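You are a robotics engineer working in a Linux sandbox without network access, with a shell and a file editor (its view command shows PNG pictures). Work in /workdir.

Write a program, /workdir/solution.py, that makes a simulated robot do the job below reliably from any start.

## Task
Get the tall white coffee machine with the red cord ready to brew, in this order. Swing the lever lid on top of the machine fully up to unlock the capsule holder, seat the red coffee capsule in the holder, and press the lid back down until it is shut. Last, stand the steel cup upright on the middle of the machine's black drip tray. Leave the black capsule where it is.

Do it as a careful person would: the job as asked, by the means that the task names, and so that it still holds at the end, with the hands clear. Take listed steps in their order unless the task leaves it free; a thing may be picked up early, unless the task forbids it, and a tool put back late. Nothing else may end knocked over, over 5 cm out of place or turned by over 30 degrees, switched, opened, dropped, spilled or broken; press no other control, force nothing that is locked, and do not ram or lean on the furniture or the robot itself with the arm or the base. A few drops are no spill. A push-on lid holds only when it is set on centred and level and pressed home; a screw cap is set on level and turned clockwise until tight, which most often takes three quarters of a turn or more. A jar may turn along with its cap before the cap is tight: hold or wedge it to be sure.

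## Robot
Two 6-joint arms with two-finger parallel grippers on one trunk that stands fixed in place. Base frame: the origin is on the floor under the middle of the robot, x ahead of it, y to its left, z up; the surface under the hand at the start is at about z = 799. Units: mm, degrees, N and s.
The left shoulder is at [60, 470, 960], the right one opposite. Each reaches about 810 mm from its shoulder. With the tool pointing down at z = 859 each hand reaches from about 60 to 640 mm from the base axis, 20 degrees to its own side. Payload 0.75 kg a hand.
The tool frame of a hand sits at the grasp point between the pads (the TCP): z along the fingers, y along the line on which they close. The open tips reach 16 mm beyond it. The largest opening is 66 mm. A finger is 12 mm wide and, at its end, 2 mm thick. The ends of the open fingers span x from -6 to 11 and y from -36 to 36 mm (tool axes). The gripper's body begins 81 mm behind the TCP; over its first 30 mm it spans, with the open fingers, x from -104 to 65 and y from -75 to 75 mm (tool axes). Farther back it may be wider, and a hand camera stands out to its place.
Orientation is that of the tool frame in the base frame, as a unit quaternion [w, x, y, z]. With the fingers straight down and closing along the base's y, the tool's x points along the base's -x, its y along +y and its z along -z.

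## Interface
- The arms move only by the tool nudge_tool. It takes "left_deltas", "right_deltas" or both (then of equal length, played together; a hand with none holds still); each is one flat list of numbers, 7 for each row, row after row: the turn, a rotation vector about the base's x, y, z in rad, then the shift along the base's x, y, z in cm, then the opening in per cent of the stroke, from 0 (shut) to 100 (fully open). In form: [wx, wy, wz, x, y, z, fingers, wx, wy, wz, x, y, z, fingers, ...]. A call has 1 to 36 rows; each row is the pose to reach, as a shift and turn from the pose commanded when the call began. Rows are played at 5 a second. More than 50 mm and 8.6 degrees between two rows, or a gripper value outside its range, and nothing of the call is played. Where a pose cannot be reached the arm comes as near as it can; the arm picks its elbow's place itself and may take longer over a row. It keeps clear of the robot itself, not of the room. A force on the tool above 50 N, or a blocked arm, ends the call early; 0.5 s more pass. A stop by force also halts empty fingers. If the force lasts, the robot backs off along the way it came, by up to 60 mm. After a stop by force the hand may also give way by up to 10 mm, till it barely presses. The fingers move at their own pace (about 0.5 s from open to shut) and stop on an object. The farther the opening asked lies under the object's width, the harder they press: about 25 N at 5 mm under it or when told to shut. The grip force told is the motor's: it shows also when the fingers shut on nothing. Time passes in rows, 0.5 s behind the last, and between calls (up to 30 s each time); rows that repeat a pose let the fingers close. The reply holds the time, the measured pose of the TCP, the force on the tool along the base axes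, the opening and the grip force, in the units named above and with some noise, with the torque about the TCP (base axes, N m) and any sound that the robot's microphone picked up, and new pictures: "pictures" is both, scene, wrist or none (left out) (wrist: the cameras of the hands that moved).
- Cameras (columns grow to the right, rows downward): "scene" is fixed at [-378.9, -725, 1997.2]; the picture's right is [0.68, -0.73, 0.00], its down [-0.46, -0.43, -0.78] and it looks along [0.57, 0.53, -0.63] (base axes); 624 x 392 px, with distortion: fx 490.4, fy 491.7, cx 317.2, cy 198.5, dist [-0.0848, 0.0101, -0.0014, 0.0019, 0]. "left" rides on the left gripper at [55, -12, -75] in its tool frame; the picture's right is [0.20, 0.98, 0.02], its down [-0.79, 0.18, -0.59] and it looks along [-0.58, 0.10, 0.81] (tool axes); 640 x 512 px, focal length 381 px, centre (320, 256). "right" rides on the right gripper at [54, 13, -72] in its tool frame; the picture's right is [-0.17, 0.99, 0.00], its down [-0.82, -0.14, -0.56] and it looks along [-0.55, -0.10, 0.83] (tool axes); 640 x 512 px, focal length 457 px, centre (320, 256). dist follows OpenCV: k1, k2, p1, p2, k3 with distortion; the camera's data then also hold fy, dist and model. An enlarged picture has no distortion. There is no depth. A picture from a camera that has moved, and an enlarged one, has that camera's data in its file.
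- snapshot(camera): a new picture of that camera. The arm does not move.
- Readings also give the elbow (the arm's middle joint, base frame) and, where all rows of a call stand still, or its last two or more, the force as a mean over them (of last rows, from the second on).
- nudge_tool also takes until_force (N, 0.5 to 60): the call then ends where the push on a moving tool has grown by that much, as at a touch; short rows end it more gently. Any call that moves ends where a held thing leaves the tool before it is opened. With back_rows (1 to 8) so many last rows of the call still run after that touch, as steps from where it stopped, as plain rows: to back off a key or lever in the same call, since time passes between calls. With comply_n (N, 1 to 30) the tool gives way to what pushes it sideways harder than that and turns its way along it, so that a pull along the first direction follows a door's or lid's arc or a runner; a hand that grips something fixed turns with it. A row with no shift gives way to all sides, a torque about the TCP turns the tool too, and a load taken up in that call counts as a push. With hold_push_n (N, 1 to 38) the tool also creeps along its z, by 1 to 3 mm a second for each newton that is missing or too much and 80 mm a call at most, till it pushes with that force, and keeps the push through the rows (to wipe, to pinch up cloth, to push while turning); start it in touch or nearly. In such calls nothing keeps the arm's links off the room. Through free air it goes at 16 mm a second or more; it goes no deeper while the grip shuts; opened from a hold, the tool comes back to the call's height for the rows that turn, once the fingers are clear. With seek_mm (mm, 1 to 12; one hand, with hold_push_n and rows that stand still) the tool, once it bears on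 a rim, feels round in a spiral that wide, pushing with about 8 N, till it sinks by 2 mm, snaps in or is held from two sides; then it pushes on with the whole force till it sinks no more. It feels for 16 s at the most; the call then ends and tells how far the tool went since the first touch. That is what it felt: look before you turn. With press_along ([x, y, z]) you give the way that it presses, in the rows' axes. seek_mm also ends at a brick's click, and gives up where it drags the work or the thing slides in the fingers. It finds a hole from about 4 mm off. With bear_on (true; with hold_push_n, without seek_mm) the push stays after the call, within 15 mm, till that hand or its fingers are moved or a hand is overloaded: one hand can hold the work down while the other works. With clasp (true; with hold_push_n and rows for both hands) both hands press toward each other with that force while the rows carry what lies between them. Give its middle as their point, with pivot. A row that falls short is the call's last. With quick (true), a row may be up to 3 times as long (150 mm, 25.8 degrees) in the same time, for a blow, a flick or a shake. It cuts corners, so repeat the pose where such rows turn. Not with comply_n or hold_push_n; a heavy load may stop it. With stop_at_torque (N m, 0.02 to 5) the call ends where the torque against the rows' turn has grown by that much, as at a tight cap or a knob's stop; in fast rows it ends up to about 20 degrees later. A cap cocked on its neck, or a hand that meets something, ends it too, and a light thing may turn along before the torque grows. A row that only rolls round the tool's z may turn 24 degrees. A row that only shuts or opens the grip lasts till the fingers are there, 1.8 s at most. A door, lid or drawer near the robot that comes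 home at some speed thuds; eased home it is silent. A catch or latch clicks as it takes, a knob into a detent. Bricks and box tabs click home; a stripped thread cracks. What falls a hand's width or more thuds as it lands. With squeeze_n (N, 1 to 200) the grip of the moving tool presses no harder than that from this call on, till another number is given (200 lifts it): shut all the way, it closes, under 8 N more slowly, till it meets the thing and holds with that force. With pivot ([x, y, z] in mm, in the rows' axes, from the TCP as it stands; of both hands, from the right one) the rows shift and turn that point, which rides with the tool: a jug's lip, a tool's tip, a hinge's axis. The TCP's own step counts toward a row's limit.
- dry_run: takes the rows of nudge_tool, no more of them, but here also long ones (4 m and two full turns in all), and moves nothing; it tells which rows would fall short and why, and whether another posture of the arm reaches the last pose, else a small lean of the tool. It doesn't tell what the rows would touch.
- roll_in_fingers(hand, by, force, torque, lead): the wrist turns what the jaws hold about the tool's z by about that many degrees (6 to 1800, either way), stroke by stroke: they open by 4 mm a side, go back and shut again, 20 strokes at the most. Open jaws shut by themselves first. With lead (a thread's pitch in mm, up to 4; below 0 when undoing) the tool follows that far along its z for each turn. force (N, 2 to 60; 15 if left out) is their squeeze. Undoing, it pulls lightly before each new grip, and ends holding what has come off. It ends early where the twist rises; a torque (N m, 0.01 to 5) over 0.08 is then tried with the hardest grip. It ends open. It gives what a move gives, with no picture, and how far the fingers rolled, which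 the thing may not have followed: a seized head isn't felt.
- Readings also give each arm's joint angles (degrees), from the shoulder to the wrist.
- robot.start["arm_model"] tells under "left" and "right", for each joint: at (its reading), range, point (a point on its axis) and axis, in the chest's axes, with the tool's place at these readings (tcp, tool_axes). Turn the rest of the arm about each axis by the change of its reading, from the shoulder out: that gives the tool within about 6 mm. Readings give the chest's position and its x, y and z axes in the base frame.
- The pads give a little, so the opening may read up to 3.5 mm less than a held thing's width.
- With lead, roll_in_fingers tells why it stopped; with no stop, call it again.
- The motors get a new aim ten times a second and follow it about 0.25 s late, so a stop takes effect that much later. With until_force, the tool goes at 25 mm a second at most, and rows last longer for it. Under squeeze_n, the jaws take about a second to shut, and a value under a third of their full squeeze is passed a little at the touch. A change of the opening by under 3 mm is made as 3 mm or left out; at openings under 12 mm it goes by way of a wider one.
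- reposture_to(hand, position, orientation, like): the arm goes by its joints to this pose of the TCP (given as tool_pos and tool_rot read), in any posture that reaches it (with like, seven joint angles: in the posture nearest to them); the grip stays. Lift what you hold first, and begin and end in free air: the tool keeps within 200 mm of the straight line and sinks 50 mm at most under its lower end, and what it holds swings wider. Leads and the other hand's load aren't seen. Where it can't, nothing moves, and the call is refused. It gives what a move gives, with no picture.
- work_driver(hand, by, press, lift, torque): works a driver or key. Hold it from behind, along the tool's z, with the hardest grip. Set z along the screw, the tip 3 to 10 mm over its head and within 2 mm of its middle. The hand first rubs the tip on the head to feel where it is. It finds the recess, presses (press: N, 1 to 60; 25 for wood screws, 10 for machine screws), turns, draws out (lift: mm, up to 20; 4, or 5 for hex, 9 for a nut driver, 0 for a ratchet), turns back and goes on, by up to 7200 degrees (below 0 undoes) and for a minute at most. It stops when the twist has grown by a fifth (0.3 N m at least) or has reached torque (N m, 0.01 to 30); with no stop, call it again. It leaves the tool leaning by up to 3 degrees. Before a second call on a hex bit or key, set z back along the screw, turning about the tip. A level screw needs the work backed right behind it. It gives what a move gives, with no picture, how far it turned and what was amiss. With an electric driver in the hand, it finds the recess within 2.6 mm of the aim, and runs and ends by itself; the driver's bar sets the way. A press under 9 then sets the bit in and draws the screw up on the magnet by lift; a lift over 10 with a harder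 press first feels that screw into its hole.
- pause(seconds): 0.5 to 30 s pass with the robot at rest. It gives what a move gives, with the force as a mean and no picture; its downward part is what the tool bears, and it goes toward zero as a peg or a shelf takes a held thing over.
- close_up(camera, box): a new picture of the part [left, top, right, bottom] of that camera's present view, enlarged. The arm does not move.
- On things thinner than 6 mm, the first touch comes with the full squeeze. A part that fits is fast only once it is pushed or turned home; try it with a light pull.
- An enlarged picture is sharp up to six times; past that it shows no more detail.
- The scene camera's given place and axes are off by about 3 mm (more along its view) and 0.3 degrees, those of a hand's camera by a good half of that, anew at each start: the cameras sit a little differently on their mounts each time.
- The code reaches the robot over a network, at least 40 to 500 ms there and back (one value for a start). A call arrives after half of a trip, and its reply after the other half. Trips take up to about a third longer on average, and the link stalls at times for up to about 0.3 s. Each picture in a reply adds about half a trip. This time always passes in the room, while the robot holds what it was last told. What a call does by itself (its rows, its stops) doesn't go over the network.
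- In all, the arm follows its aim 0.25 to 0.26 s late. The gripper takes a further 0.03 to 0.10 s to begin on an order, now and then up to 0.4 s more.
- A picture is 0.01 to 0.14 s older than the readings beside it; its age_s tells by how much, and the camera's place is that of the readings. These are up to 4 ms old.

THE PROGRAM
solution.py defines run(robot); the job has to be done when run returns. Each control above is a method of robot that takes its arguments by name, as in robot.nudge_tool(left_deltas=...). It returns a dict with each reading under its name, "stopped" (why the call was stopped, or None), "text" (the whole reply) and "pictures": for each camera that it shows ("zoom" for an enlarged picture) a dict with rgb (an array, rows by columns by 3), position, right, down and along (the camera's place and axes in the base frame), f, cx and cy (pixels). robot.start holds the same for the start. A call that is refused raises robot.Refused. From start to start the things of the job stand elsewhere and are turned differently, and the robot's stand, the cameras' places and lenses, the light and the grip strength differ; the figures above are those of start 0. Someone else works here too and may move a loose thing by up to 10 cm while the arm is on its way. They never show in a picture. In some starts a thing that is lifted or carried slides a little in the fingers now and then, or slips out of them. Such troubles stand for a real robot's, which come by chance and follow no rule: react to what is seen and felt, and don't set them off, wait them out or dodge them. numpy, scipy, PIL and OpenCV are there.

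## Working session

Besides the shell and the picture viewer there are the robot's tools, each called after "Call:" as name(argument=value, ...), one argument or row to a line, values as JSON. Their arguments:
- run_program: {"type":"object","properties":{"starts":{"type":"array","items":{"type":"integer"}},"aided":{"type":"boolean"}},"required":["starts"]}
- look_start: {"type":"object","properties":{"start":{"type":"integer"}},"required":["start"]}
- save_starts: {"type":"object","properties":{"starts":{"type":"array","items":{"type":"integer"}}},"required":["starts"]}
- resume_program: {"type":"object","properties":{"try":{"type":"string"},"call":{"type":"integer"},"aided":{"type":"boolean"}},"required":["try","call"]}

Start 0 reads:
time_s: 0.0
left_tool_pos: [299.9, 470.5, 1157.8]
left_tool_rot: [-0.003, 0.0, 1.0, 0.0]
left_contact_force: [-0.6, 0.0, -0.1]
left_ft_torque: [-0.04, -0.04, -0.01]
left_finger_gap: 66.0
left_finger_force: 0.0
left_joint angles: [-0.1, -19.3, 0.0, 90.9, 0.0, 108.9, -0.2]
left_elbow: [17.0, 470.1, 1262.9]
right_tool_pos: [300.0, -469.7, 1158.3]
right_tool_rot: [-0.004, 0.002, 1.0, 0.001]
right_contact_force: [-0.8, 0.7, 0.5]
right_ft_torque: [0.02, -0.05, 0.02]
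right_finger_gap: 66.0
right_finger_force: 0.1
right_joint angles: [0.0, -19.3, 0.0, 90.9, 0.1, 108.9, 0.2]
right_elbow: [17.1, -470.0, 1263.0]
chest position: [0.2, 0.1, 959.9]
chest axes: [[1.0, 0.0, 0.0], [0.0, 1.0, 0.0], [0.0, 0.0, 1.0]]
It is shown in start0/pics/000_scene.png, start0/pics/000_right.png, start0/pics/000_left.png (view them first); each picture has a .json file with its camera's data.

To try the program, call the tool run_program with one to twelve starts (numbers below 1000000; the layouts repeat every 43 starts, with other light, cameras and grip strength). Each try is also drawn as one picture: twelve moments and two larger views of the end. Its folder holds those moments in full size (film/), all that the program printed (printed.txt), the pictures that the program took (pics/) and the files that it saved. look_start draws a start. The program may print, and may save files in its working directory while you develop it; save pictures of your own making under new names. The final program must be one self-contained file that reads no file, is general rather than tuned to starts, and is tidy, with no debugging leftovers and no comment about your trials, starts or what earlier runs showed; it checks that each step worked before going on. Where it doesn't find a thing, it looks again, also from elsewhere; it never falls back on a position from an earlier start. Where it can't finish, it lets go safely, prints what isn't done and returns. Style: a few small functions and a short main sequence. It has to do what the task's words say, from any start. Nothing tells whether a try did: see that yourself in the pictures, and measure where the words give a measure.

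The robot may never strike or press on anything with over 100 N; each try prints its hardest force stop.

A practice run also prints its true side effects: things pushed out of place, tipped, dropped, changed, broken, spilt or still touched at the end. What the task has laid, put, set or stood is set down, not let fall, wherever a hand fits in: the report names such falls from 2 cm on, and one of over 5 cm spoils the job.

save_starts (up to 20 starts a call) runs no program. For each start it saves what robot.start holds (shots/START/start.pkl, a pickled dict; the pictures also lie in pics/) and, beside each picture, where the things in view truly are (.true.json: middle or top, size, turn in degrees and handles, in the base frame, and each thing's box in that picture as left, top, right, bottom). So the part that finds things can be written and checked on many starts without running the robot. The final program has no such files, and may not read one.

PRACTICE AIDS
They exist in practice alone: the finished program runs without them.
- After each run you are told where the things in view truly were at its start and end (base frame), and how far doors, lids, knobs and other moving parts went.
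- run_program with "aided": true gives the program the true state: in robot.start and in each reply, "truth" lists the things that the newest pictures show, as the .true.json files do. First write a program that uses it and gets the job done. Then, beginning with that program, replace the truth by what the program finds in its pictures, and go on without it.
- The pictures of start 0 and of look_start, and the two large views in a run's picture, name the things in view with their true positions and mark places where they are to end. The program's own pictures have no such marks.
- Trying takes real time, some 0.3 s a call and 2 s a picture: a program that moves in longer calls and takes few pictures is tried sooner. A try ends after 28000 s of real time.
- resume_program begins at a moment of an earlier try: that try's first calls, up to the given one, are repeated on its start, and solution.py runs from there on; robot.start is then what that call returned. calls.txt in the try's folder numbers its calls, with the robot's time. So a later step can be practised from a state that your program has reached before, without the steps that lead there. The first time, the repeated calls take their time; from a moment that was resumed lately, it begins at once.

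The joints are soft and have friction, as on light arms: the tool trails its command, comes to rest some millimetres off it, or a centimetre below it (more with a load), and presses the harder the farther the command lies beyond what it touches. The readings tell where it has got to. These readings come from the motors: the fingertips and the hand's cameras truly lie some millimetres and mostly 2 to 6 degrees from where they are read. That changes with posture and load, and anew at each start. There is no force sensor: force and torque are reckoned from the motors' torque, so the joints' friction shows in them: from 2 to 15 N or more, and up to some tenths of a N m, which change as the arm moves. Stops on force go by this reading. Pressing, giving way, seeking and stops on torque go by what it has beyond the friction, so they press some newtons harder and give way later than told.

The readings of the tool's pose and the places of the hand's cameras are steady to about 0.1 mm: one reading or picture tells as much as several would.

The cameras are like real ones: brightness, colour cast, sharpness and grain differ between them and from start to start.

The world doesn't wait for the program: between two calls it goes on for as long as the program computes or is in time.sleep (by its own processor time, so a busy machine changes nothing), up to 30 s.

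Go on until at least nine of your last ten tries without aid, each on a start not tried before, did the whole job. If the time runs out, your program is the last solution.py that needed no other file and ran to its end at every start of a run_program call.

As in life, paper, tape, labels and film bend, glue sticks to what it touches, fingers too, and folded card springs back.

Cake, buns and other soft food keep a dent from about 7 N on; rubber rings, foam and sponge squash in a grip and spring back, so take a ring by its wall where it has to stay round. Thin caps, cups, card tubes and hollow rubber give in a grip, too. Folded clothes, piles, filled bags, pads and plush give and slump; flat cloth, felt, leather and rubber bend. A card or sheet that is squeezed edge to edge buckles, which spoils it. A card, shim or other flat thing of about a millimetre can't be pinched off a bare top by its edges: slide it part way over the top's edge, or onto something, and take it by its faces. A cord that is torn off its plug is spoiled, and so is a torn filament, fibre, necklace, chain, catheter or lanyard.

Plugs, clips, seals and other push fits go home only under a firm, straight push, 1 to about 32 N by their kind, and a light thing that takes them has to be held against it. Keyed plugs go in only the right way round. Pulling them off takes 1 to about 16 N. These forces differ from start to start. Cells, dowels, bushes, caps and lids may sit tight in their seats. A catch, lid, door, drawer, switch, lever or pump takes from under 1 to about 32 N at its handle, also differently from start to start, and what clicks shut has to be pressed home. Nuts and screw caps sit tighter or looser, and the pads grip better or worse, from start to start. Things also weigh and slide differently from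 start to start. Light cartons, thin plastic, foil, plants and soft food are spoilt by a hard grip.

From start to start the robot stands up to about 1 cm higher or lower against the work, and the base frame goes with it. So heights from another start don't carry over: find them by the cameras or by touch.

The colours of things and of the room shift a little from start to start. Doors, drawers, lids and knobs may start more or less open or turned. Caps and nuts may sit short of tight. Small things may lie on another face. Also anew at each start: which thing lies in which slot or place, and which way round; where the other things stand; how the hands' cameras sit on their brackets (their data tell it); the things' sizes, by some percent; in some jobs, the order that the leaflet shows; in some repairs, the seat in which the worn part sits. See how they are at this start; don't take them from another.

```bash
cd /workdir && ls -laR . | head -50 && cat start0/pics/*.json; nproc; python3 -c "import cv2, scipy, numpy; print(cv2.__version__, scipy.__version__, numpy.__version__)"; pip list 2>/dev/null
```

```text
.:
total 16
drwxr-xr-x  4 agent agent 4096 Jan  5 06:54 .
drwxr-xr-x 22 root  root  4096 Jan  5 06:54 ..
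drwxr-xr-x  2 agent agent 4096 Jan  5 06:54 pics
drwxr-xr-x  3 agent agent 4096 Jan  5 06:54 start0

./pics:
total 8
drwxr-xr-x 2 agent agent 4096 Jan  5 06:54 .
drwxr-xr-x 4 agent agent 4096 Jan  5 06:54 ..

./start0:
total 12
drwxr-xr-x 3 agent agent 4096 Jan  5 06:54 .
drwxr-xr-x 4 agent agent 4096 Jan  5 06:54 ..
drwxr-xr-x 2 agent agent 4096 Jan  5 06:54 pics

./start0/pics:
total 1120
drwxr-xr-x 2 agent agent   4096 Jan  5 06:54 .
drwxr-xr-x 3 agent agent   4096 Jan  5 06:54 ..
-rw-r--r-- 1 agent agent    196 Jan  1  1970 000_left.json
-rw-r--r-- 1 agent agent 420482 Jan  1  1970 000_left.png
-rw-r--r-- 1 agent agent    199 Jan  1  1970 000_right.json
-rw-r--r-- 1 agent agent 332362 Jan  1  1970 000_right.png
-rw-r--r-- 1 agent agent    275 Jan  1  1970 000_scene.json
-rw-r--r-- 1 agent agent 365564 Jan  1  1970 000_scene.png
{"position": [244.0, 457.8, 1234.2], "right": [-0.2005, 0.9795, -0.0219], "down": [0.795, 0.1757, 0.5807], "along": [0.5726, 0.0991, -0.8138], "f": 380.8, "cx": 320.0, "cy": 256.0, "age_s": 0.044}{"position": [246.1, -455.0, 1230.4], "right": [0.1734, 0.9848, -0.0034], "down": [0.8219, -0.1428, 0.5515], "along": [0.5426, -0.0984, -0.8342], "f": 456.7, "cx": 320.0, "cy": 256.0, "age_s": 0.045}{"position": [-378.9, -725.0, 1997.2], "right": [0.6819, -0.7315, 0.0], "down": [-0.46, -0.4288, -0.7775], "along": [0.5687, 0.5301, -0.6289], "f": 490.4, "cx": 317.2, "cy": 198.5, "fy": 491.7, "dist": [-0.0848, 0.0101, -0.0014, 0.0019, 0], "model": "radial", "age_s": 0.034}2
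4.12.0 1.16.1 2.3.5
```

View /workdir/start0/pics/000_scene.png

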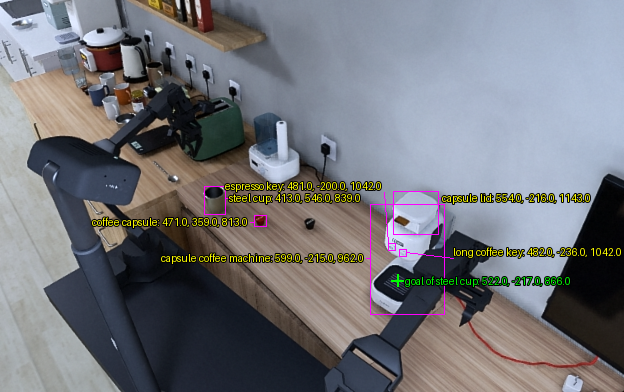

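View /workdir/start0/pics/000_right.png

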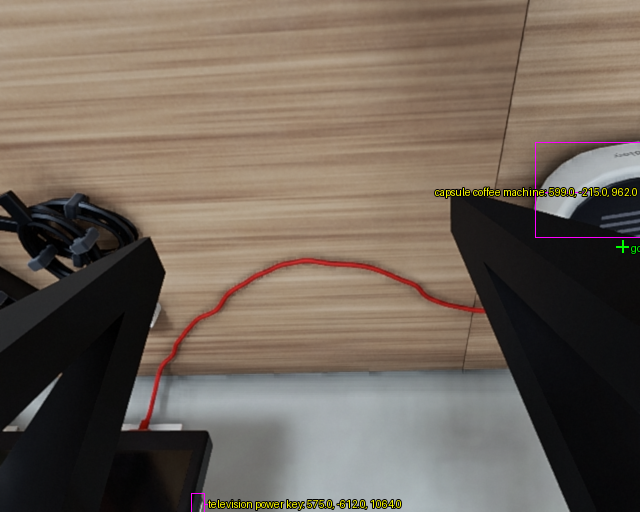

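View /workdir/start0/pics/000_left.png

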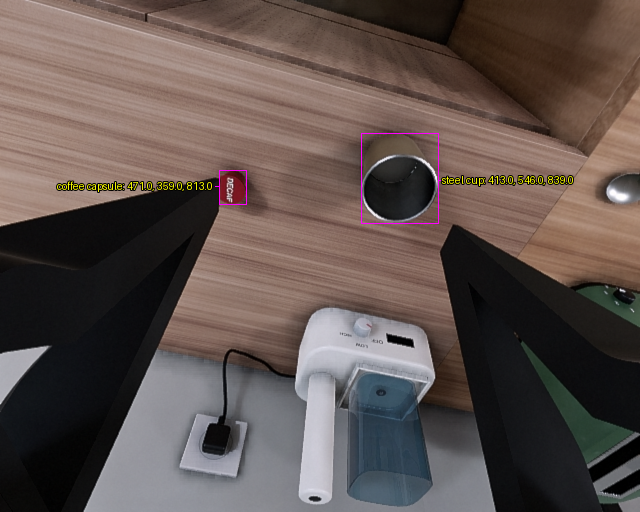

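Call:
save_starts(
  starts=[0,1,2,3,4,5,6,7,8,9,10,11,12,13,14,15,16,17,18,19],
)

```text
shots/0: start.pkl, pics/000_scene.true.json, pics/000_right.true.json, pics/000_left.true.json
shots/1: start.pkl, pics/000_scene.true.json, pics/000_right.true.json, pics/000_left.true.json
shots/2: start.pkl, pics/000_scene.true.json, pics/000_right.true.json, pics/000_left.true.json
shots/3: start.pkl, pics/000_scene.true.json, pics/000_right.true.json, pics/000_left.true.json
shots/4: start.pkl, pics/000_scene.true.json, pics/000_right.true.json, pics/000_left.true.json
shots/5: start.pkl, pics/000_scene.true.json, pics/000_right.true.json, pics/000_left.true.json
shots/6: start.pkl, pics/000_scene.true.json, pics/000_right.true.json, pics/000_left.true.json
shots/7: start.pkl, pics/000_scene.true.json, pics/000_right.true.json, pics/000_left.true.json
shots/8: start.pkl, pics/000_scene.true.json, pics/000_right.true.json, pics/000_left.true.json
shots/9: start.pkl, pics/000_scene.true.json, pics/000_right.true.json, pics/000_left.true.json
shots/10: start.pkl, pics/000_scene.true.json, pics/000_right.true.json, pics/000_left.true.json
shots/11: start.pkl, pics/000_scene.true.json, pics/000_right.true.json, pics/000_left.true.json
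shots/12: start.pkl, pics/000_scene.true.json, pics/000_right.true.json, pics/000_left.true.json
shots/13: start.pkl, pics/000_scene.true.json, pics/000_right.true.json, pics/000_left.true.json
shots/14: start.pkl, pics/000_scene.true.json, pics/000_right.true.json, pics/000_left.true.json
shots/15: start.pkl, pics/000_scene.true.json, pics/000_right.true.json, pics/000_left.true.json
shots/16: start.pkl, pics/000_scene.true.json, pics/000_right.true.json, pics/000_left.true.json
shots/17: start.pkl, pics/000_scene.true.json, pics/000_right.true.json, pics/000_left.true.json
shots/18: start.pkl, pics/000_scene.true.json, pics/000_right.true.json, pics/000_left.true.json
shots/19: start.pkl, pics/000_scene.true.json, pics/000_right.true.json, pics/000_left.true.json
```

Call:
look_start(
  start=1,
)

```text
time_s: 0.0
left_tool_pos: [299.9, 469.5, 1157.5]
left_tool_rot: [-0.004, -0.001, 1.0, -0.001]
left_contact_force: [-0.7, 0.7, -1.8]
left_ft_torque: [-0.05, -0.09, -0.04]
left_finger_gap: 66.0
left_finger_force: 0.0
left_joint angles: [0.0, -19.3, 0.0, 91.0, 0.1, 108.9, 0.1]
left_elbow: [17.1, 470.0, 1262.9]
right_tool_pos: [300.1, -470.3, 1157.4]
right_tool_rot: [-0.005, 0.0, 1.0, -0.001]
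right_contact_force: [0.3, 1.3, -1.0]
right_ft_torque: [0.0, -0.02, 0.02]
right_finger_gap: 66.0
right_finger_force: 0.0
right_joint angles: [0.0, -19.3, 0.0, 90.9, -0.1, 108.9, -0.1]
right_elbow: [17.0, -469.9, 1263.0]
chest position: [0.1, -0.1, 959.8]
chest axes: [[1.0, 0.0, 0.0], [0.0, 1.0, 0.0], [0.0, 0.0, 1.0]]
pictures: runs/002_start1/pics/000_scene.png, runs/002_start1/pics/000_right.png, runs/002_start1/pics/000_left.png
```

Call:
save_starts(
  starts=[20,21,22,23,24,25,26,27,28,29,30,31,32,33,34,35,36,37,38,39],
)

```text
shots/20: start.pkl, pics/000_scene.true.json, pics/000_right.true.json, pics/000_left.true.json
shots/21: start.pkl, pics/000_scene.true.json, pics/000_right.true.json, pics/000_left.true.json
shots/22: start.pkl, pics/000_scene.true.json, pics/000_right.true.json, pics/000_left.true.json
shots/23: start.pkl, pics/000_scene.true.json, pics/000_right.true.json, pics/000_left.true.json
shots/24: start.pkl, pics/000_scene.true.json, pics/000_right.true.json, pics/000_left.true.json
shots/25: start.pkl, pics/000_scene.true.json, pics/000_right.true.json, pics/000_left.true.json
shots/26: start.pkl, pics/000_scene.true.json, pics/000_right.true.json, pics/000_left.true.json
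shots/27: start.pkl, pics/000_scene.true.json, pics/000_right.true.json, pics/000_left.true.json
shots/28: start.pkl, pics/000_scene.true.json, pics/000_right.true.json, pics/000_left.true.json
shots/29: start.pkl, pics/000_scene.true.json, pics/000_right.true.json, pics/000_left.true.json
shots/30: start.pkl, pics/000_scene.true.json, pics/000_right.true.json, pics/000_left.true.json
shots/31: start.pkl, pics/000_scene.true.json, pics/000_right.true.json, pics/000_left.true.json
shots/32: start.pkl, pics/000_scene.true.json, pics/000_right.true.json, pics/000_left.true.json
shots/33: start.pkl, pics/000_scene.true.json, pics/000_right.true.json, pics/000_left.true.json
shots/34: start.pkl, pics/000_scene.true.json, pics/000_right.true.json, pics/000_left.true.json
shots/35: start.pkl, pics/000_scene.true.json, pics/000_right.true.json, pics/000_left.true.json
shots/36: start.pkl, pics/000_scene.true.json, pics/000_right.true.json, pics/000_left.true.json
shots/37: start.pkl, pics/000_scene.true.json, pics/000_right.true.json, pics/000_left.true.json
shots/38: start.pkl, pics/000_scene.true.json, pics/000_right.true.json, pics/000_left.true.json
shots/39: start.pkl, pics/000_scene.true.json, pics/000_right.true.json, pics/000_left.true.json
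```

```bash
cd /workdir && cat shots/0/pics/000_scene.true.json; echo; cat shots/1/pics/000_scene.true.json; echo; python3 -c "
import pickle
s=pickle.load(open('shots/0/start.pkl','rb'))
for k,v in s.items():
    if k!='pictures': print(k,':',v)
for k,v in s['pictures'].items():
    print(k,{a:(b if a!='rgb' else b.shape) for a,b in v.items()})
"
```

```text
{"time_s": 0.0, "things": [{"name": "capsule lid", "centre": [554.0, -216.0, 1143.0], "handles": [[482.0, -218.0, 1145.0]], "moves": "turns", "axis": [-0.03, 1.0, 0.0], "pivot": [624.0, -214.0, 1134.0], "now": -0.0, "shut_open": [0.0, 100.0], "box": [393, 191, 438, 234]}, {"name": "coffee capsule", "centre": [471.0, 359.0, 813.0], "size": [39.0, 39.0, 28.0], "yaw": -3.0, "tilt": 0, "foot_top_z": [799.0, 827.0], "box": [254, 215, 266, 226]}, {"name": "steel cup", "centre": [413.0, 546.0, 839.0], "size": [78.0, 74.0, 80.0], "yaw": 108.0, "tilt": 0, "foot_top_z": [799.0, 879.0], "box": [204, 186, 225, 214]}, {"name": "coffee machine drip tray", "top": [522.0, -217.0, 866.0], "size": [120.0, 116.0], "yaw": -88.0}, {"name": "long coffee key", "centre": [482.0, -236.0, 1042.0], "handles": [[480.0, -236.0, 1042.0]], "moves": "slides", "axis": [1.0, 0.03, 0.0], "now": -0.0, "shut_open": [0.0, 2.0], "box": [399, 249, 406, 256]}, {"name": "television power key", "centre": [575.0, -612.0, 1064.0], "handles": [[575.0, -609.0, 1064.0]], "moves": "slides", "axis": [-0.13, -0.99, 0.0], "now": -0.0, "shut_open": [0.0, 2.0]}, {"name": "espresso key", "centre": [481.0, -200.0, 1042.0], "handles": [[479.0, -200.0, 1042.0]], "moves": "slides", "axis": [1.0, 0.03, 0.0], "now": -0.0, "shut_open": [0.0, 2.0], "box": [388, 243, 395, 250]}, {"name": "capsule coffee machine", "centre": [599.0, -215.0, 962.0], "size": [150.0, 290.0, 325.0],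 "yaw": -88.0, "tilt": 0, "foot_top_z": [799.0, 1124.0], "box": [370, 204, 444, 314]}]}
{"time_s": 0.0, "things": [{"name": "capsule lid", "centre": [544.0, -338.0, 1145.0], "handles": [[473.0, -346.0, 1147.0]], "moves": "turns", "axis": [-0.1, 0.99, 0.0], "pivot": [614.0, -332.0, 1136.0], "now": -0.0, "shut_open": [0.0, 100.0], "box": [447, 184, 501, 243]}, {"name": "coffee capsule", "centre": [382.0, 125.0, 814.0], "size": [39.0, 39.0, 28.0], "yaw": -39.0, "tilt": 0, "foot_top_z": [801.0, 828.0], "box": [253, 261, 268, 277]}, {"name": "capsule holder", "top": [539.0, -340.0, 1106.0], "size": [44.0, 44.0], "yaw": -84.0}, {"name": "steel cup", "centre": [459.0, 399.0, 839.0], "size": [69.0, 65.0, 77.0], "yaw": -127.0, "tilt": 0, "foot_top_z": [801.0, 877.0], "box": [187, 192, 212, 224]}, {"name": "coffee machine drip tray", "top": [512.0, -342.0, 868.0], "size": [120.0, 116.0], "yaw": -84.0}, {"name": "long coffee key", "centre": [474.0, -364.0, 1044.0], "handles": [[471.0, -365.0, 1044.0]], "moves": "slides", "axis": [0.99, 0.1, 0.0], "now": -0.0, "shut_open": [0.0, 2.0], "box": [459, 264, 470, 273]}, {"name": "espresso key", "centre": [470.0, -329.0, 1044.0], "handles": [[468.0, -329.0, 1044.0]], "moves": "slides", "axis": [0.99, 0.1, 0.0], "now": -0.0, "shut_open": [0.0, 2.0], "box": [443, 258, 454, 267]}, {"name": "capsule coffee machine", "centre": [589.0, -334.0, 963.0], "size": [150.0, 290.0, 325.0], "yaw": -84.0, "tilt": 0, "foot_top_z": [801.0, 1126.0], "box": [410, 199, 501, 336]}, {"name": "humidifier mist dial", "centre": [592.0, 443.0, 843.0], "handles": [[590.0, 443.0, 843.0]], "moves": "turns", "axis": [1.0, -0.04, 0.0], "pivot": [601.0, 442.0, 843.0], "now": 0.0, "shut_open": [0.0, 120.0], "box": [213, 173, 223, 182]}, {"name": "humidifier tank", "centre":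 [678.0, 494.0, 956.0], "size": [96.0, 96.0, 140.0], "yaw": -92.0, "tilt": 0, "foot_top_z": [886.0, 1026.0], "box": [195, 102, 234, 157]}, {"name": "long spoon", "centre": [318.0, 768.0, 803.0], "size": [40.0, 209.0, 8.0], "yaw": 178.0, "tilt": 1, "foot_top_z": [797.0, 809.0], "box": [64, 189, 108, 216]}]}
stopped : None
text : time_s: 0.0
left_tool_pos: [299.9, 470.5, 1157.8]
left_tool_rot: [-0.003, 0.0, 1.0, 0.0]
left_contact_force: [-0.6, 0.0, -0.1]
left_ft_torque: [-0.04, -0.04, -0.01]
left_finger_gap: 66.0
left_finger_force: 0.0
left_joint angles: [-0.1, -19.3, 0.0, 90.9, 0.0, 108.9, -0.2]
left_elbow: [17.0, 470.1, 1262.9]
right_tool_pos: [300.0, -469.7, 1158.3]
right_tool_rot: [-0.004, 0.002, 1.0, 0.001]
right_contact_force: [-0.8, 0.7, 0.5]
right_ft_torque: [0.02, -0.05, 0.02]
right_finger_gap: 66.0
right_finger_force: 0.1
right_joint angles: [0.0, -19.3, 0.0, 90.9, 0.1, 108.9, 0.2]
right_elbow: [17.1, -470.0, 1263.0]
chest position: [0.2, 0.1, 959.9]
chest axes: [[1.0, 0.0, 0.0], [0.0, 1.0, 0.0], [0.0, 0.0, 1.0]]
time_s : 0.0
left_tool_pos : [299.9, 470.5, 1157.8]
left_tool_rot : [-0.003, 0.0, 1.0, 0.0]
left_contact_force : [-0.6, 0.0, -0.1]
left_ft_torque : [-0.04, -0.04, -0.01]
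left_finger_gap : 66.0
left_finger_force : 0.0
left_joint angles : [-0.1, -19.3, 0.0, 90.9, 0.0, 108.9, -0.2]
left_elbow : [17.0, 470.1, 1262.9]
right_tool_pos : [300.0, -469.7, 1158.3]
right_tool_rot : [-0.004, 0.002, 1.0, 0.001]
right_contact_force : [-0.8, 0.7, 0.5]
right_ft_torque : [0.02, -0.05, 0.02]
right_finger_gap : 66.0
right_finger_force : 0.1
right_joint angles : [0.0, -19.3, 0.0, 90.9, 0.1, 108.9, 0.2]
right_elbow : [17.1, -470.0, 1263.0]
chest position : [0.2, 0.1, 959.9]
chest axes : [[1.0, 0.0, 0.0], [0.0, 1.0, 0.0], [0.0, 0.0, 1.0]]
arm_model : {'left': {'at': [-0.15, -19.35, 0.0, 90.92, 0.04, 108.89, -0.18], 'range': [[-175.0, 175.0], [-104.0, 70.0], [0.0, 0.0], [2.0, 178.0], [-175.0, 175.0], [-105.0, 126.0], [-175.0, 175.0]], 'point': [[60.0, 470.0, -48.0], [60.0, 470.0, 0.0], [60.0, 470.0, 0.0], [16.8, 469.9, 302.8], [206.5, 470.4, 366.0], [301.4, 470.6, 397.6], [300.6, 470.6, 292.9]], 'axis': [[0.0, 0.0, -1.0], [-0.0026, 1.0, 0.0], [0.0, 0.0, 0.0], [-0.0026, 1.0, 0.0], [-0.9487, -0.0025, -0.3161], [-0.0024, 1.0, -0.0006], [0.008, 0.0006, 1.0]], 'slides': [False, False, False, False, False, False, False], 'tcp': [299.9, 470.5, 197.9], 'tool_axes': [[-1.0, -0.0001, 0.0072], [-0.0001, 1.0, -0.0006], [-0.0072, -0.0006, -1.0]]}, 'right': {'at': [-0.03, -19.35, 0.0, 90.87, 0.1, 108.87, 0.17], 'range': [[-175.0, 175.0], [-104.0, 70.0], [0.0, 0.0], [2.0, 178.0], [-175.0, 175.0], [-105.0, 126.0], [-175.0, 175.0]], 'point': [[60.0, -470.0, -48.1], [60.0, -470.0, 0.0], [60.0, -470.0, 0.0], [16.8, -470.0, 302.8], [206.5, -470.1, 366.2], [301.3, -470.1, 397.8], [300.6, -469.9, 293.1]], 'axis': [[0.0, 0.0, 1.0], [0.0005, 1.0, 0.0], [0.0, 0.0, 0.0], [0.0005, 1.0, 0.0], [0.9485, -0.0004, 0.3169], [-0.0001, 1.0, 0.0017], [-0.007, 0.0017, -1.0]], 'slides': [False, False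, False, False, False, False, False], 'tcp': [300.0, -469.8, 198.1], 'tool_axes': [[-1.0, 0.0036, 0.0062], [0.0036, 1.0, 0.0017], [-0.0062, 0.0017, -1.0]]}}
scene {'position': array([-378.9, -725. , 1997.2]), 'right': array([ 0.6819, -0.7315,  0.    ]), 'down': array([-0.46  , -0.4288, -0.7775]), 'along': array([ 0.5687,  0.5301, -0.6289]), 'f': 490.4, 'cx': 317.2, 'cy': 198.5, 'fy': 491.7, 'dist': array([-0.0848,  0.0101, -0.0014,  0.0019,  0.    ]), 'model': 'radial', 'age_s': 0.034, 'rgb': (392, 624, 3)}
right {'position': array([ 246.1, -455. , 1230.4]), 'right': array([ 0.1734,  0.9848, -0.0034]), 'down': array([ 0.8219, -0.1428,  0.5515]), 'along': array([ 0.5426, -0.0984, -0.8342]), 'f': 456.7, 'cx': 320.0, 'cy': 256.0, 'age_s': 0.045, 'rgb': (512, 640, 3)}
left {'position': array([ 244. ,  457.8, 1234.2]), 'right': array([-0.2005,  0.9795, -0.0219]), 'down': array([0.795 , 0.1757, 0.5807]), 'along': array([ 0.5726,  0.0991, -0.8138]), 'f': 380.8, 'cx': 320.0, 'cy': 256.0, 'age_s': 0.044, 'rgb': (512, 640, 3)}
```

View /workdir/runs/002_start1/pics/000_scene.png

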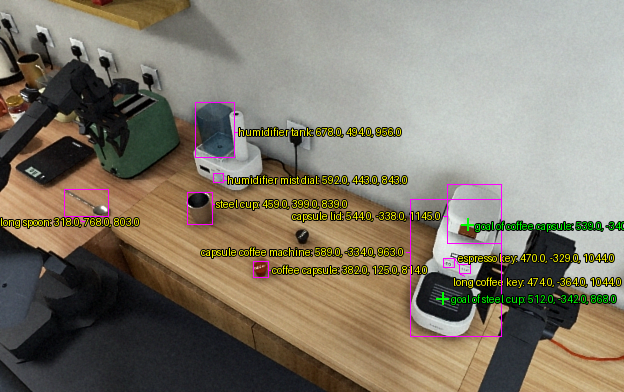

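Call:
save_starts(
  starts=[40,41,42,43,44,45,46,47,48,49,50,51,52,53,54,55,56,57,58,59],
)

```text
shots/40: start.pkl, pics/000_scene.true.json, pics/000_right.true.json, pics/000_left.true.json
shots/41: start.pkl, pics/000_scene.true.json, pics/000_right.true.json, pics/000_left.true.json
shots/42: start.pkl, pics/000_scene.true.json, pics/000_right.true.json, pics/000_left.true.json
shots/43: start.pkl, pics/000_scene.true.json, pics/000_right.true.json, pics/000_left.true.json
shots/44: start.pkl, pics/000_scene.true.json, pics/000_right.true.json, pics/000_left.true.json
shots/45: start.pkl, pics/000_scene.true.json, pics/000_right.true.json, pics/000_left.true.json
shots/46: start.pkl, pics/000_scene.true.json, pics/000_right.true.json, pics/000_left.true.json
shots/47: start.pkl, pics/000_scene.true.json, pics/000_right.true.json, pics/000_left.true.json
shots/48: start.pkl, pics/000_scene.true.json, pics/000_right.true.json, pics/000_left.true.json
shots/49: start.pkl, pics/000_scene.true.json, pics/000_right.true.json, pics/000_left.true.json
shots/50: start.pkl, pics/000_scene.true.json, pics/000_right.true.json, pics/000_left.true.json
shots/51: start.pkl, pics/000_scene.true.json, pics/000_right.true.json, pics/000_left.true.json
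shots/52: start.pkl, pics/000_scene.true.json, pics/000_right.true.json, pics/000_left.true.json
shots/53: start.pkl, pics/000_scene.true.json, pics/000_right.true.json, pics/000_left.true.json
shots/54: start.pkl, pics/000_scene.true.json, pics/000_right.true.json, pics/000_left.true.json
shots/55: start.pkl, pics/000_scene.true.json, pics/000_right.true.json, pics/000_left.true.json
shots/56: start.pkl, pics/000_scene.true.json, pics/000_right.true.json, pics/000_left.true.json
shots/57: start.pkl, pics/000_scene.true.json, pics/000_right.true.json, pics/000_left.true.json
shots/58: start.pkl, pics/000_scene.true.json, pics/000_right.true.json, pics/000_left.true.json
shots/59: start.pkl, pics/000_scene.true.json, pics/000_right.true.json, pics/000_left.true.json
```

```bash
cd /workdir && mkdir -p dev && cat > dev/tab.py <<'E'
import pickle, json, numpy as np
def truth(i):
    T={}
    for c in ['scene','left','right']:
        for t in json.load(open(f'/workdir/shots/{i}/pics/000_{c}.true.json'))['things']: T[t['name']]=t
    return T
def start(i): return pickle.load(open(f'/workdir/shots/{i}/start.pkl','rb'))
if __name__=='__main__':
  names={}
  for i in range(60):
    T=truth(i); s=start(i); c=s['pictures']['scene']
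    for n in T: names[n]=names.get(n,0)+1
    g=lambda n,k: T.get(n,{}).get(k)
    print(i,'M',g('capsule coffee machine','centre'),g('capsule coffee machine','yaw'),g('capsule coffee machine','size'),'cap',g('coffee capsule','centre'),g('coffee capsule','size'),g('coffee capsule','tilt'),'cup',g('steel cup','centre'),g('steel cup','size'),'lid',g('capsule lid','now'),'cam',c['position'].round(),round(c['f']),c['rgb'].shape[:2], s['left_tool_pos'], s['right_tool_pos'])
  print(names)
E
python3 dev/tab.py | sed 's/\.0//g'
```

```text
0 M [599, -215, 962] -88 [150, 290, 325] cap [471, 359, 813] [39, 39, 28] 0 cup [413, 546, 839] [78, 74, 80] lid -0 cam [-379. -725. 1997.] 490 (392, 624) [299.9, 470.5, 1157.8] [300, -469.7, 1158.3]
1 M [589, -334, 963] -84 [150, 290, 325] cap [382, 125, 814] [39, 39, 28] 0 cup [459, 399, 839] [69, 65, 77] lid -0 cam [-204. -406. 1839.] 470 (392, 624) [299.9, 469.5, 1157.5] [300.1, -470.3, 1157.4]
2 M [609, -337, 964] -87 [150, 290, 325] cap [526, 182, 816] [39, 39, 28] 0 cup [484, 304, 845] [70, 67, 87] lid -0 cam [ 375.  658. 1836.] 308 (392, 624) [300, 469.2, 1158] [300.1, -470.1, 1157.7]
3 M [673, -383, 961] -88 [150, 290, 325] cap [497, 152, 813] [39, 39, 28] 0 cup [576, 285, 839] [78, 74, 81] lid -0 cam [ 197. -767. 1712.] 390 (392, 624) [300, 470.2, 1157.4] [300.5, -470, 1157.5]
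4 M [656, -372, 963] -86 [150, 290, 325] cap [536, 141, 815] [39, 39, 28] 0 cup [508, 275, 839] [70, 66, 75] lid -0 cam [ 638.  626. 1869.] 323 (392, 624) [300.1, 470.6, 1157.4] [300.4, -469.8, 1157.7]
5 M [639, -296, 958] -82 [150, 290, 325] cap [415, 227, 809] [39, 39, 28] 0 cup [556, 336, 834] [74, 71, 78] lid -0 cam [ 513.  589. 1933.] 281 (392, 624) [300, 470.2, 1157.3] [300.2, -469.8, 1157.5]
6 M [606, -289, 956] -83 [150, 290, 325] cap [476, 212, 808] [39, 39, 28] 0 cup [489, 360, 833] [67, 64, 78] lid -0 cam [ 325.  645. 1824.] 272 (392, 624) [299.6, 470.2, 1157.4] [300.1, -469.6, 1157.8]
7 M [636, -367, 966] -87 [150, 290, 325] cap [526, 248, 817] [39, 39, 28] 0 cup [445, 374, 843] [71, 68, 80] lid -0 cam [ 299.  528. 1940.] 286 (392, 624) [300.4, 470.7, 1157.8] [300.4, -470.1, 1157.8]
8 M [621, -298, 964] -82 [150, 290, 325] cap [329, 201, 815] [39, 39, 28] 0 cup [474, 257, 839] [72, 69, 75] lid -0 cam [-194. -498. 1722.] 414 (392, 624) [300.1, 469.6, 1157.1] [300.3, -470, 1158]
9 M [601, -260, 954] -81 [150, 290, 325] cap [394, 204, 805] [39, 39, 28] 0 cup [332, 369, 828] [71, 67, 74] lid -0 cam [ 615.  678. 1780.] 304 (392, 624) [300.5, 470.2, 1157.7] [300.1, -469.8, 1157.4]
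10 M [418, -871, 969] -126 [150, 290, 325] cap [647, -431, 820] [39, 39, 28] 0 cup [719, -208, 848] [71, 67, 82] lid -0 cam [1106. -178. 2036.] 373 (392, 624) [300.3, 470.2, 1157.4] [143.5, -719.5, 1154.9]
11 M [605, -328, 964] -86 [150, 290, 325] cap [391, 191, 815] [39, 39, 28] 0 cup [505, 246, 843] [67, 64, 84] lid -0 cam [ -368. -1253.  2004.] 490 (392, 624) [300.1, 469.9, 1157.4] [300.3, -470.6, 1157.2]
12 M [669, -350, 955] -84 [150, 290, 325] cap [427, 225, 806] [39, 39, 28] 0 cup [557, 364, 834] [72, 69, 84] lid -0 cam [ 757.  660. 1780.] 284 (392, 624) [300.2, 470.6, 1157.7] [300.1, -470, 1158.2]
13 M [430, -862, 961] -120 [150, 290, 325] cap [549, -332, 813] [39, 39, 28] 0 cup [750, -279, 839] [69, 66, 80] lid -0 cam [1128.  198. 1900.] 372 (392, 624) [300.4, 469.7, 1157.6] [143.7, -719.8, 1154.5]
14 M [608, -284, 965] -79 [150, 290, 325] cap [322, 160, 816] [39, 39, 28] 0 cup [291, 420, 845] [67, 63, 85] lid -0 cam [-303. -506. 1694.] 464 (392, 624) [299.8, 469.7, 1158] [300.2, -469.9, 1157.6]
15 M [600, -319, 959] -87 [150, 290, 325] cap [475, 208, 810] [39, 39, 28] 0 cup [536, 293, 838] [77, 74, 84] lid -0 cam [  333. -1414.  2112.] 500 (392, 624) [300, 469.6, 1157.5] [300.3, -470.2, 1158.1]
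16 M [598, -316, 963] -86 [150, 290, 325] cap [384, 146, 814] [39, 39, 28] 0 cup [355, 382, 843] [73, 70, 85] lid -0 cam [ 360.  908. 2098.] 406 (392, 624) [300, 470.5, 1157.1] [300.2, -469.9, 1157.6]
17 M [560, -368, 967] -89 [150, 290, 325] cap [329, 181, 819] [39, 39, 28] 0 cup [436, 218, 844] [71, 68, 78] lid -0 cam [-501. -403. 2082.] 500 (392, 624) [300.3, 469.7, 1157.9] [300.1, -469.7, 1157.6]
18 M [639, -283, 962] -85 [150, 290, 325] cap [481, 186, 814] [39, 39, 28] 0 cup [447, 300, 838] [67, 63, 76] lid -0 cam [ 234. -764. 1688.] 423 (392, 624) [300.2, 470, 1157.2] [300.3, -470, 1157.9]
19 M [579, -326, 971] -85 [150, 290, 325] cap [397, 221, 822] [39, 39, 28] 0 cup [322, 264, 851] [72, 68, 85] lid -0 cam [-212. -492. 1697.] 398 (392, 624) [299.8, 469.5, 1157.3] [300, -470.2, 1157.9]
20 M [407, -880, 960] -127 [150, 290, 325] cap [626, -444, 812] [39, 39, 28] 0 cup [543, -342, 836] [67, 64, 75] lid -0 cam [1216.  154. 1806.] 396 (392, 624) [300.3, 469.8, 1157.3] [143.6, -719, 1152.2]
21 M [481, -787, 962] -121 [150, 290, 325] cap [699, -302, 813] [39, 39, 28] 0 cup [725, -214, 840] [75, 71, 81] lid -0 cam [ 690.  361. 2086.] 395 (392, 624) [300, 469.9, 1157.5] [143.3, -719.1, 1154.4]
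22 M [494, -831, 961] -121 [150, 290, 325] cap [690, -340, 812] [39, 39, 28] 0 cup [665, -201, 838] [71, 67, 79] lid -0 cam [-442. -147. 2005.] 388 (392, 624) [299.9, 470.3, 1157.4] [143.6, -719, 1154.2]
23 M [600, -282, 961] -81 [150, 290, 325] cap [290, 308, 812] [39, 39, 28] 0 cup [441, 324, 838] [72, 69, 80] lid -0 cam [-266. -652. 2082.] 490 (392, 624) [300.4, 470.6, 1157.1] [300, -470.3, 1157.7]
24 M [622, -246, 961] -79 [150, 290, 325] cap [363, 259, 813] [39, 39, 28] 0 cup [325, 481, 840] [72, 68, 83] lid -0 cam [ 621.  677. 1905.] 302 (392, 624) [300, 470.1, 1157.4] [300.3, -469.5, 1157.7]
25 M [444, -869, 953] -120 [150, 290, 325] cap [557, -394, 804] [39, 39, 28] 0 cup [628, -170, 831] [77, 74, 81] lid -0 cam [1060.  242. 1939.] 403 (392, 624) [300.6, 470.3, 1157.2] [143.7, -719.5, 1153.4]
26 M [629, -277, 965] -77 [150, 290, 325] cap [324, 237, 816] [39, 39, 28] 0 cup [284, 389, 845] [73, 69, 85] lid -0 cam [ 616.  616. 1872.] 333 (392, 624) [300.1, 469.9, 1157.5] [300.2, -470.1, 1157.4]
27 M [613, -245, 966] -79 [150, 290, 325] cap [374, 189, 817] [39, 39, 28] 0 cup [389, 427, 841] [74, 71, 74] lid -0 cam [ 523.  744. 1805.] 301 (392, 624) [300.1, 470.3, 1157.6] [300.3, -470, 1157.6]
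28 M [599, -229, 968] -82 [150, 290, 325] cap [407, 275, 820] [39, 39, 28] 0 cup [504, 420, 849] [71, 68, 87] lid -0 cam [-165. -572. 1774.] 446 (392, 624) [300, 470.2, 1157.3] [300.4, -470, 1157.4]
29 M [655, -375, 971] -87 [150, 290, 325] cap [443, 254, 822] [39, 39, 28] 0 cup [502, 355, 846] [76, 73, 75] lid -0 cam [  408. -1150.  1828.] 476 (392, 624) [300.4, 469.8, 1157.1] [299.7, -469.9, 1157.7]
30 M [651, -309, 958] -83 [150, 290, 325] cap [390, 201, 809] [39, 39, 28] 0 cup [406, 397, 836] [75, 71, 82] lid -0 cam [ 731.  791. 2154.] 415 (392, 624) [300.4, 470.5, 1157.6] [300.5, -469.7, 1157.5]
31 M [435, -851, 969] -125 [150, 290, 325] cap [583, -386, 820] [39, 39, 28] 0 cup [730, -280, 844] [73, 70, 75] lid -0 cam [ 648.  685. 1792.] 314 (392, 624) [300.7, 470.3, 1157.4] [143.4, -719.1, 1154.1]
32 M [587, -256, 970] -85 [150, 290, 325] cap [368, 296, 822] [39, 39, 28] 0 cup [516, 340, 851] [74, 71, 85] lid -0 cam [ 493.  807. 1667.] 295 (392, 624) [300, 469.4, 1157.6] [300.2, -470.2, 1157.4]
33 M [604, -218, 957] -84 [150, 290, 325] cap [357, 288, 808] [39, 39, 28] 0 cup [547, 337, 837] [70, 67, 85] lid -0 cam [ 602.  630. 1845.] 302 (392, 624) [300.1, 470.4, 1157] [300.2, -470.4, 1157.4]
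34 M [610, -259, 963] -79 [150, 290, 325] cap [408, 293, 815] [39, 39, 28] 0 cup [390, 392, 839] [77, 73, 76] lid -0 cam [ 452.  861. 1611.] 282 (392, 624) [300, 470.5, 1157.3] [299.9, -469.7, 1157.4]
35 M [569, -278, 970] -87 [150, 290, 325] cap [389, 188, 821] [39, 39, 28] 0 cup [457, 304, 849] [72, 69, 84] lid -0 cam [ 440.  644. 1825.] 313 (392, 624) [300.2, 470.3, 1157.9] [300.3, -469.6, 1157.2]
36 M [600, -321, 963] -86 [150, 290, 325] cap [520, 159, 815] [39, 39, 28] 0 cup [376, 328, 842] [69, 65, 83] lid -0 cam [ 318.  526. 1934.] 295 (392, 624) [300.1, 469.9, 1157.5] [300.4, -469.7, 1157.5]
37 M [465, -825, 967] -124 [150, 290, 325] cap [673, -399, 818] [39, 39, 28] 0 cup [645, -252, 842] [77, 74, 76] lid -0 cam [-343. -285. 2082.] 381 (392, 624) [300.3, 469.5, 1157.1] [143.5, -719.2, 1154.1]
38 M [606, -315, 965] -85 [150, 290, 325] cap [351, 194, 816] [39, 39, 28] 0 cup [530, 205, 843] [70, 67, 82] lid -0 cam [ 688.  594. 1812.] 343 (392, 624) [300.1, 469.6, 1157.7] [300.2, -469.3, 1157.7]
39 M [478, -791, 965] -120 [150, 290, 325] cap [599, -292, 816] [39, 39, 28] 0 cup [724, -196, 840] [77, 73, 75] lid -0 cam [ 674.  476. 2012.] 397 (392, 624) [300.2, 469.8, 1157.5] [143.3, -719.2, 1153.7]
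40 M [613, -330, 964] -85 [150, 290, 325] cap [361, 174, 816] [39, 39, 28] 0 cup [448, 388, 842] [77, 74, 80] lid -0 cam [ 544.  559. 1943.] 274 (392, 624) [300.1, 470.2, 1158.1] [300.2, -470.1, 1157.8]
41 M [510, -805, 956] -120 [150, 290, 325] cap [730, -304, 808] [39, 39, 28] 0 cup [828, -182, 837] [75, 71, 85] lid -0 cam [1032.  202. 2015.] 350 (392, 624) [300.3, 470.4, 1158] [143.2, -719.4, 1153.9]
42 M [463, -812, 956] -123 [150, 290, 325] cap [650, -256, 808] [39, 39, 28] 0 cup [602, -325, 833] [70, 66, 79] lid -0 cam [-439. -727. 1844.] 426 (392, 624) [300, 469.7, 1157.7] [144, -719.7, 1153.7]
43 M [599, -215, 962] -88 [150, 290, 325] cap [471, 359, 813] [39, 39, 28] 0 cup [413, 546, 839] [78, 74, 80] lid -0 cam [  432. -1153.  1867.] 500 (392, 624) [299.9, 470.6, 1158.1] [300, -469.7, 1158.1]
44 M [589, -334, 963] -84 [150, 290, 325] cap [382, 125, 814] [39, 39, 28] 0 cup [459, 399, 839] [69, 65, 77] lid -0 cam [ 660.  782. 1691.] 321 (392, 624) [300, 469.7, 1157.5] [300.1, -470.3, 1157.5]
45 M [609, -337, 964] -87 [150, 290, 325] cap [526, 182, 816] [39, 39, 28] 0 cup [484, 304, 845] [70, 67, 87] lid -0 cam [ 690.  583. 1871.] 300 (392, 624) [299.9, 469.2, 1157.7] [300.2, -470.1, 1157.6]
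46 M [673, -383, 961] -88 [150, 290, 325] cap [497, 152, 813] [39, 39, 28] 0 cup [576, 285, 839] [78, 74, 81] lid -0 cam [ 797.  563. 1872.] 290 (392, 624) [300, 470.2, 1157.4] [300.5, -470.1, 1157.6]
47 M [656, -372, 963] -86 [150, 290, 325] cap [536, 141, 815] [39, 39, 28] 0 cup [508, 275, 839] [70, 66, 75] lid -0 cam [ 219.  816. 2145.] 434 (392, 624) [299.8, 470.6, 1157.6] [300.4, -469.8, 1157.6]
48 M [639, -296, 958] -82 [150, 290, 325] cap [415, 227, 809] [39, 39, 28] 0 cup [556, 336, 834] [74, 71, 78] lid -0 cam [ 403.  580. 1945.] 292 (392, 624) [300, 470.4, 1157.2] [300.1, -469.7, 1157.4]
49 M [606, -289, 956] -83 [150, 290, 325] cap [476, 212, 808] [39, 39, 28] 0 cup [489, 360, 833] [67, 64, 78] lid -0 cam [ 234.  502. 1919.] 323 (392, 624) [299.7, 470.3, 1157.1] [300.1, -469.5, 1158.1]
50 M [636, -367, 966] -87 [150, 290, 325] cap [526, 248, 817] [39, 39, 28] 0 cup [445, 374, 843] [71, 68, 80] lid -0 cam [ 588.  613. 1887.] 279 (392, 624) [300.4, 470.3, 1157.6] [300.4, -470.1, 1158]
51 M [621, -298, 964] -82 [150, 290, 325] cap [329, 201, 815] [39, 39, 28] 0 cup [474, 257, 839] [72, 69, 75] lid -0 cam [ 593.  725. 1722.] 332 (392, 624) [300.1, 469.5, 1157.2] [300.4, -470.3, 1158]
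52 M [601, -260, 954] -81 [150, 290, 325] cap [394, 204, 805] [39, 39, 28] 0 cup [332, 369, 828] [71, 67, 74] lid -0 cam [ 599.  589. 1868.] 318 (392, 624) [300.2, 470.1, 1157.7] [299.8, -469.8, 1157.3]
53 M [418, -871, 969] -126 [150, 290, 325] cap [647, -431, 820] [39, 39, 28] 0 cup [719, -208, 848] [71, 67, 82] lid -0 cam [1013.  242. 1978.] 331 (392, 624) [300.3, 470.2, 1157.6] [143.3, -719.5, 1154.8]
54 M [605, -328, 964] -86 [150, 290, 325] cap [391, 191, 815] [39, 39, 28] 0 cup [505, 246, 843] [67, 64, 84] lid -0 cam [-271. -355. 1718.] 460 (392, 624) [299.9, 469.6, 1157.4] [300.3, -470.5, 1157.3]
55 M [669, -350, 955] -84 [150, 290, 325] cap [427, 225, 806] [39, 39, 28] 0 cup [557, 364, 834] [72, 69, 84] lid -0 cam [ 302.  617. 1877.] 287 (392, 624) [300.5, 470.3, 1157.8] [300, -470.1, 1158.1]
56 M [430, -862, 961] -120 [150, 290, 325] cap [549, -332, 813] [39, 39, 28] 0 cup [750, -279, 839] [69, 66, 80] lid -0 cam [ 819.  278. 2083.] 381 (392, 624) [300.3, 469.8, 1157.5] [143.6, -719.6, 1154.6]
57 M [608, -284, 965] -79 [150, 290, 325] cap [322, 160, 816] [39, 39, 28] 0 cup [291, 420, 845] [67, 63, 85] lid -0 cam [ 174.  608. 1923.] 280 (392, 624) [299.8, 469.6, 1158.3] [300.2, -469.8, 1157.7]
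58 M [600, -319, 959] -87 [150, 290, 325] cap [475, 208, 810] [39, 39, 28] 0 cup [536, 293, 838] [77, 74, 84] lid -0 cam [ 455.  593. 1884.] 312 (392, 624) [300.2, 469.6, 1157.4] [300.2, -470.2, 1158]
59 M [598, -316, 963] -86 [150, 290, 325] cap [384, 146, 814] [39, 39, 28] 0 cup [355, 382, 843] [73, 70, 85] lid -0 cam [ 412.  902. 2103.] 372 (392, 624) [299.9, 470.3, 1157.2] [300.3, -470, 1157.6]
{'capsule lid': 60, 'coffee capsule': 60, 'steel cup': 60, 'coffee machine drip tray': 59, 'long coffee key': 35, 'television power key': 19, 'espresso key': 31, 'capsule coffee machine': 60, 'capsule holder': 23, 'humidifier mist dial': 22, 'humidifier tank': 18, 'long spoon': 21, 'humidifier': 3, 'coffee machine tank': 1}
```

```bash
cd /workdir && cat > dev/mont.py <<'E'
import sys; sys.path.insert(0,'/workdir/dev')
from tab import *
from PIL import Image, ImageDraw
def mont(ims,cols,out,labels=None):
    h=max(i.shape[0] for i in ims); w=max(i.shape[1] for i in ims); rows=(len(ims)+cols-1)//cols
    M=Image.new('RGB',(w*cols,h*rows))
    d=ImageDraw.Draw(M)
    for k,i in enumerate(ims):
        M.paste(Image.fromarray(i),((k%cols)*w,(k//cols)*h))
        if labels: d.text(((k%cols)*w+3,(k//cols)*h+3),str(labels[k]),fill=(255,255,0))
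    M.save(out)
if __name__=='__main__':
    ids=[int(a) for a in sys.argv[3:]]
    mont([start(i)['pictures'][sys.argv[1]]['rgb'] for i in ids],3,sys.argv[2],ids)
E
python3 dev/mont.py scene dev/m1.png 2 3 5 10 11 13 15 22 31
```

```text
(no output)
```

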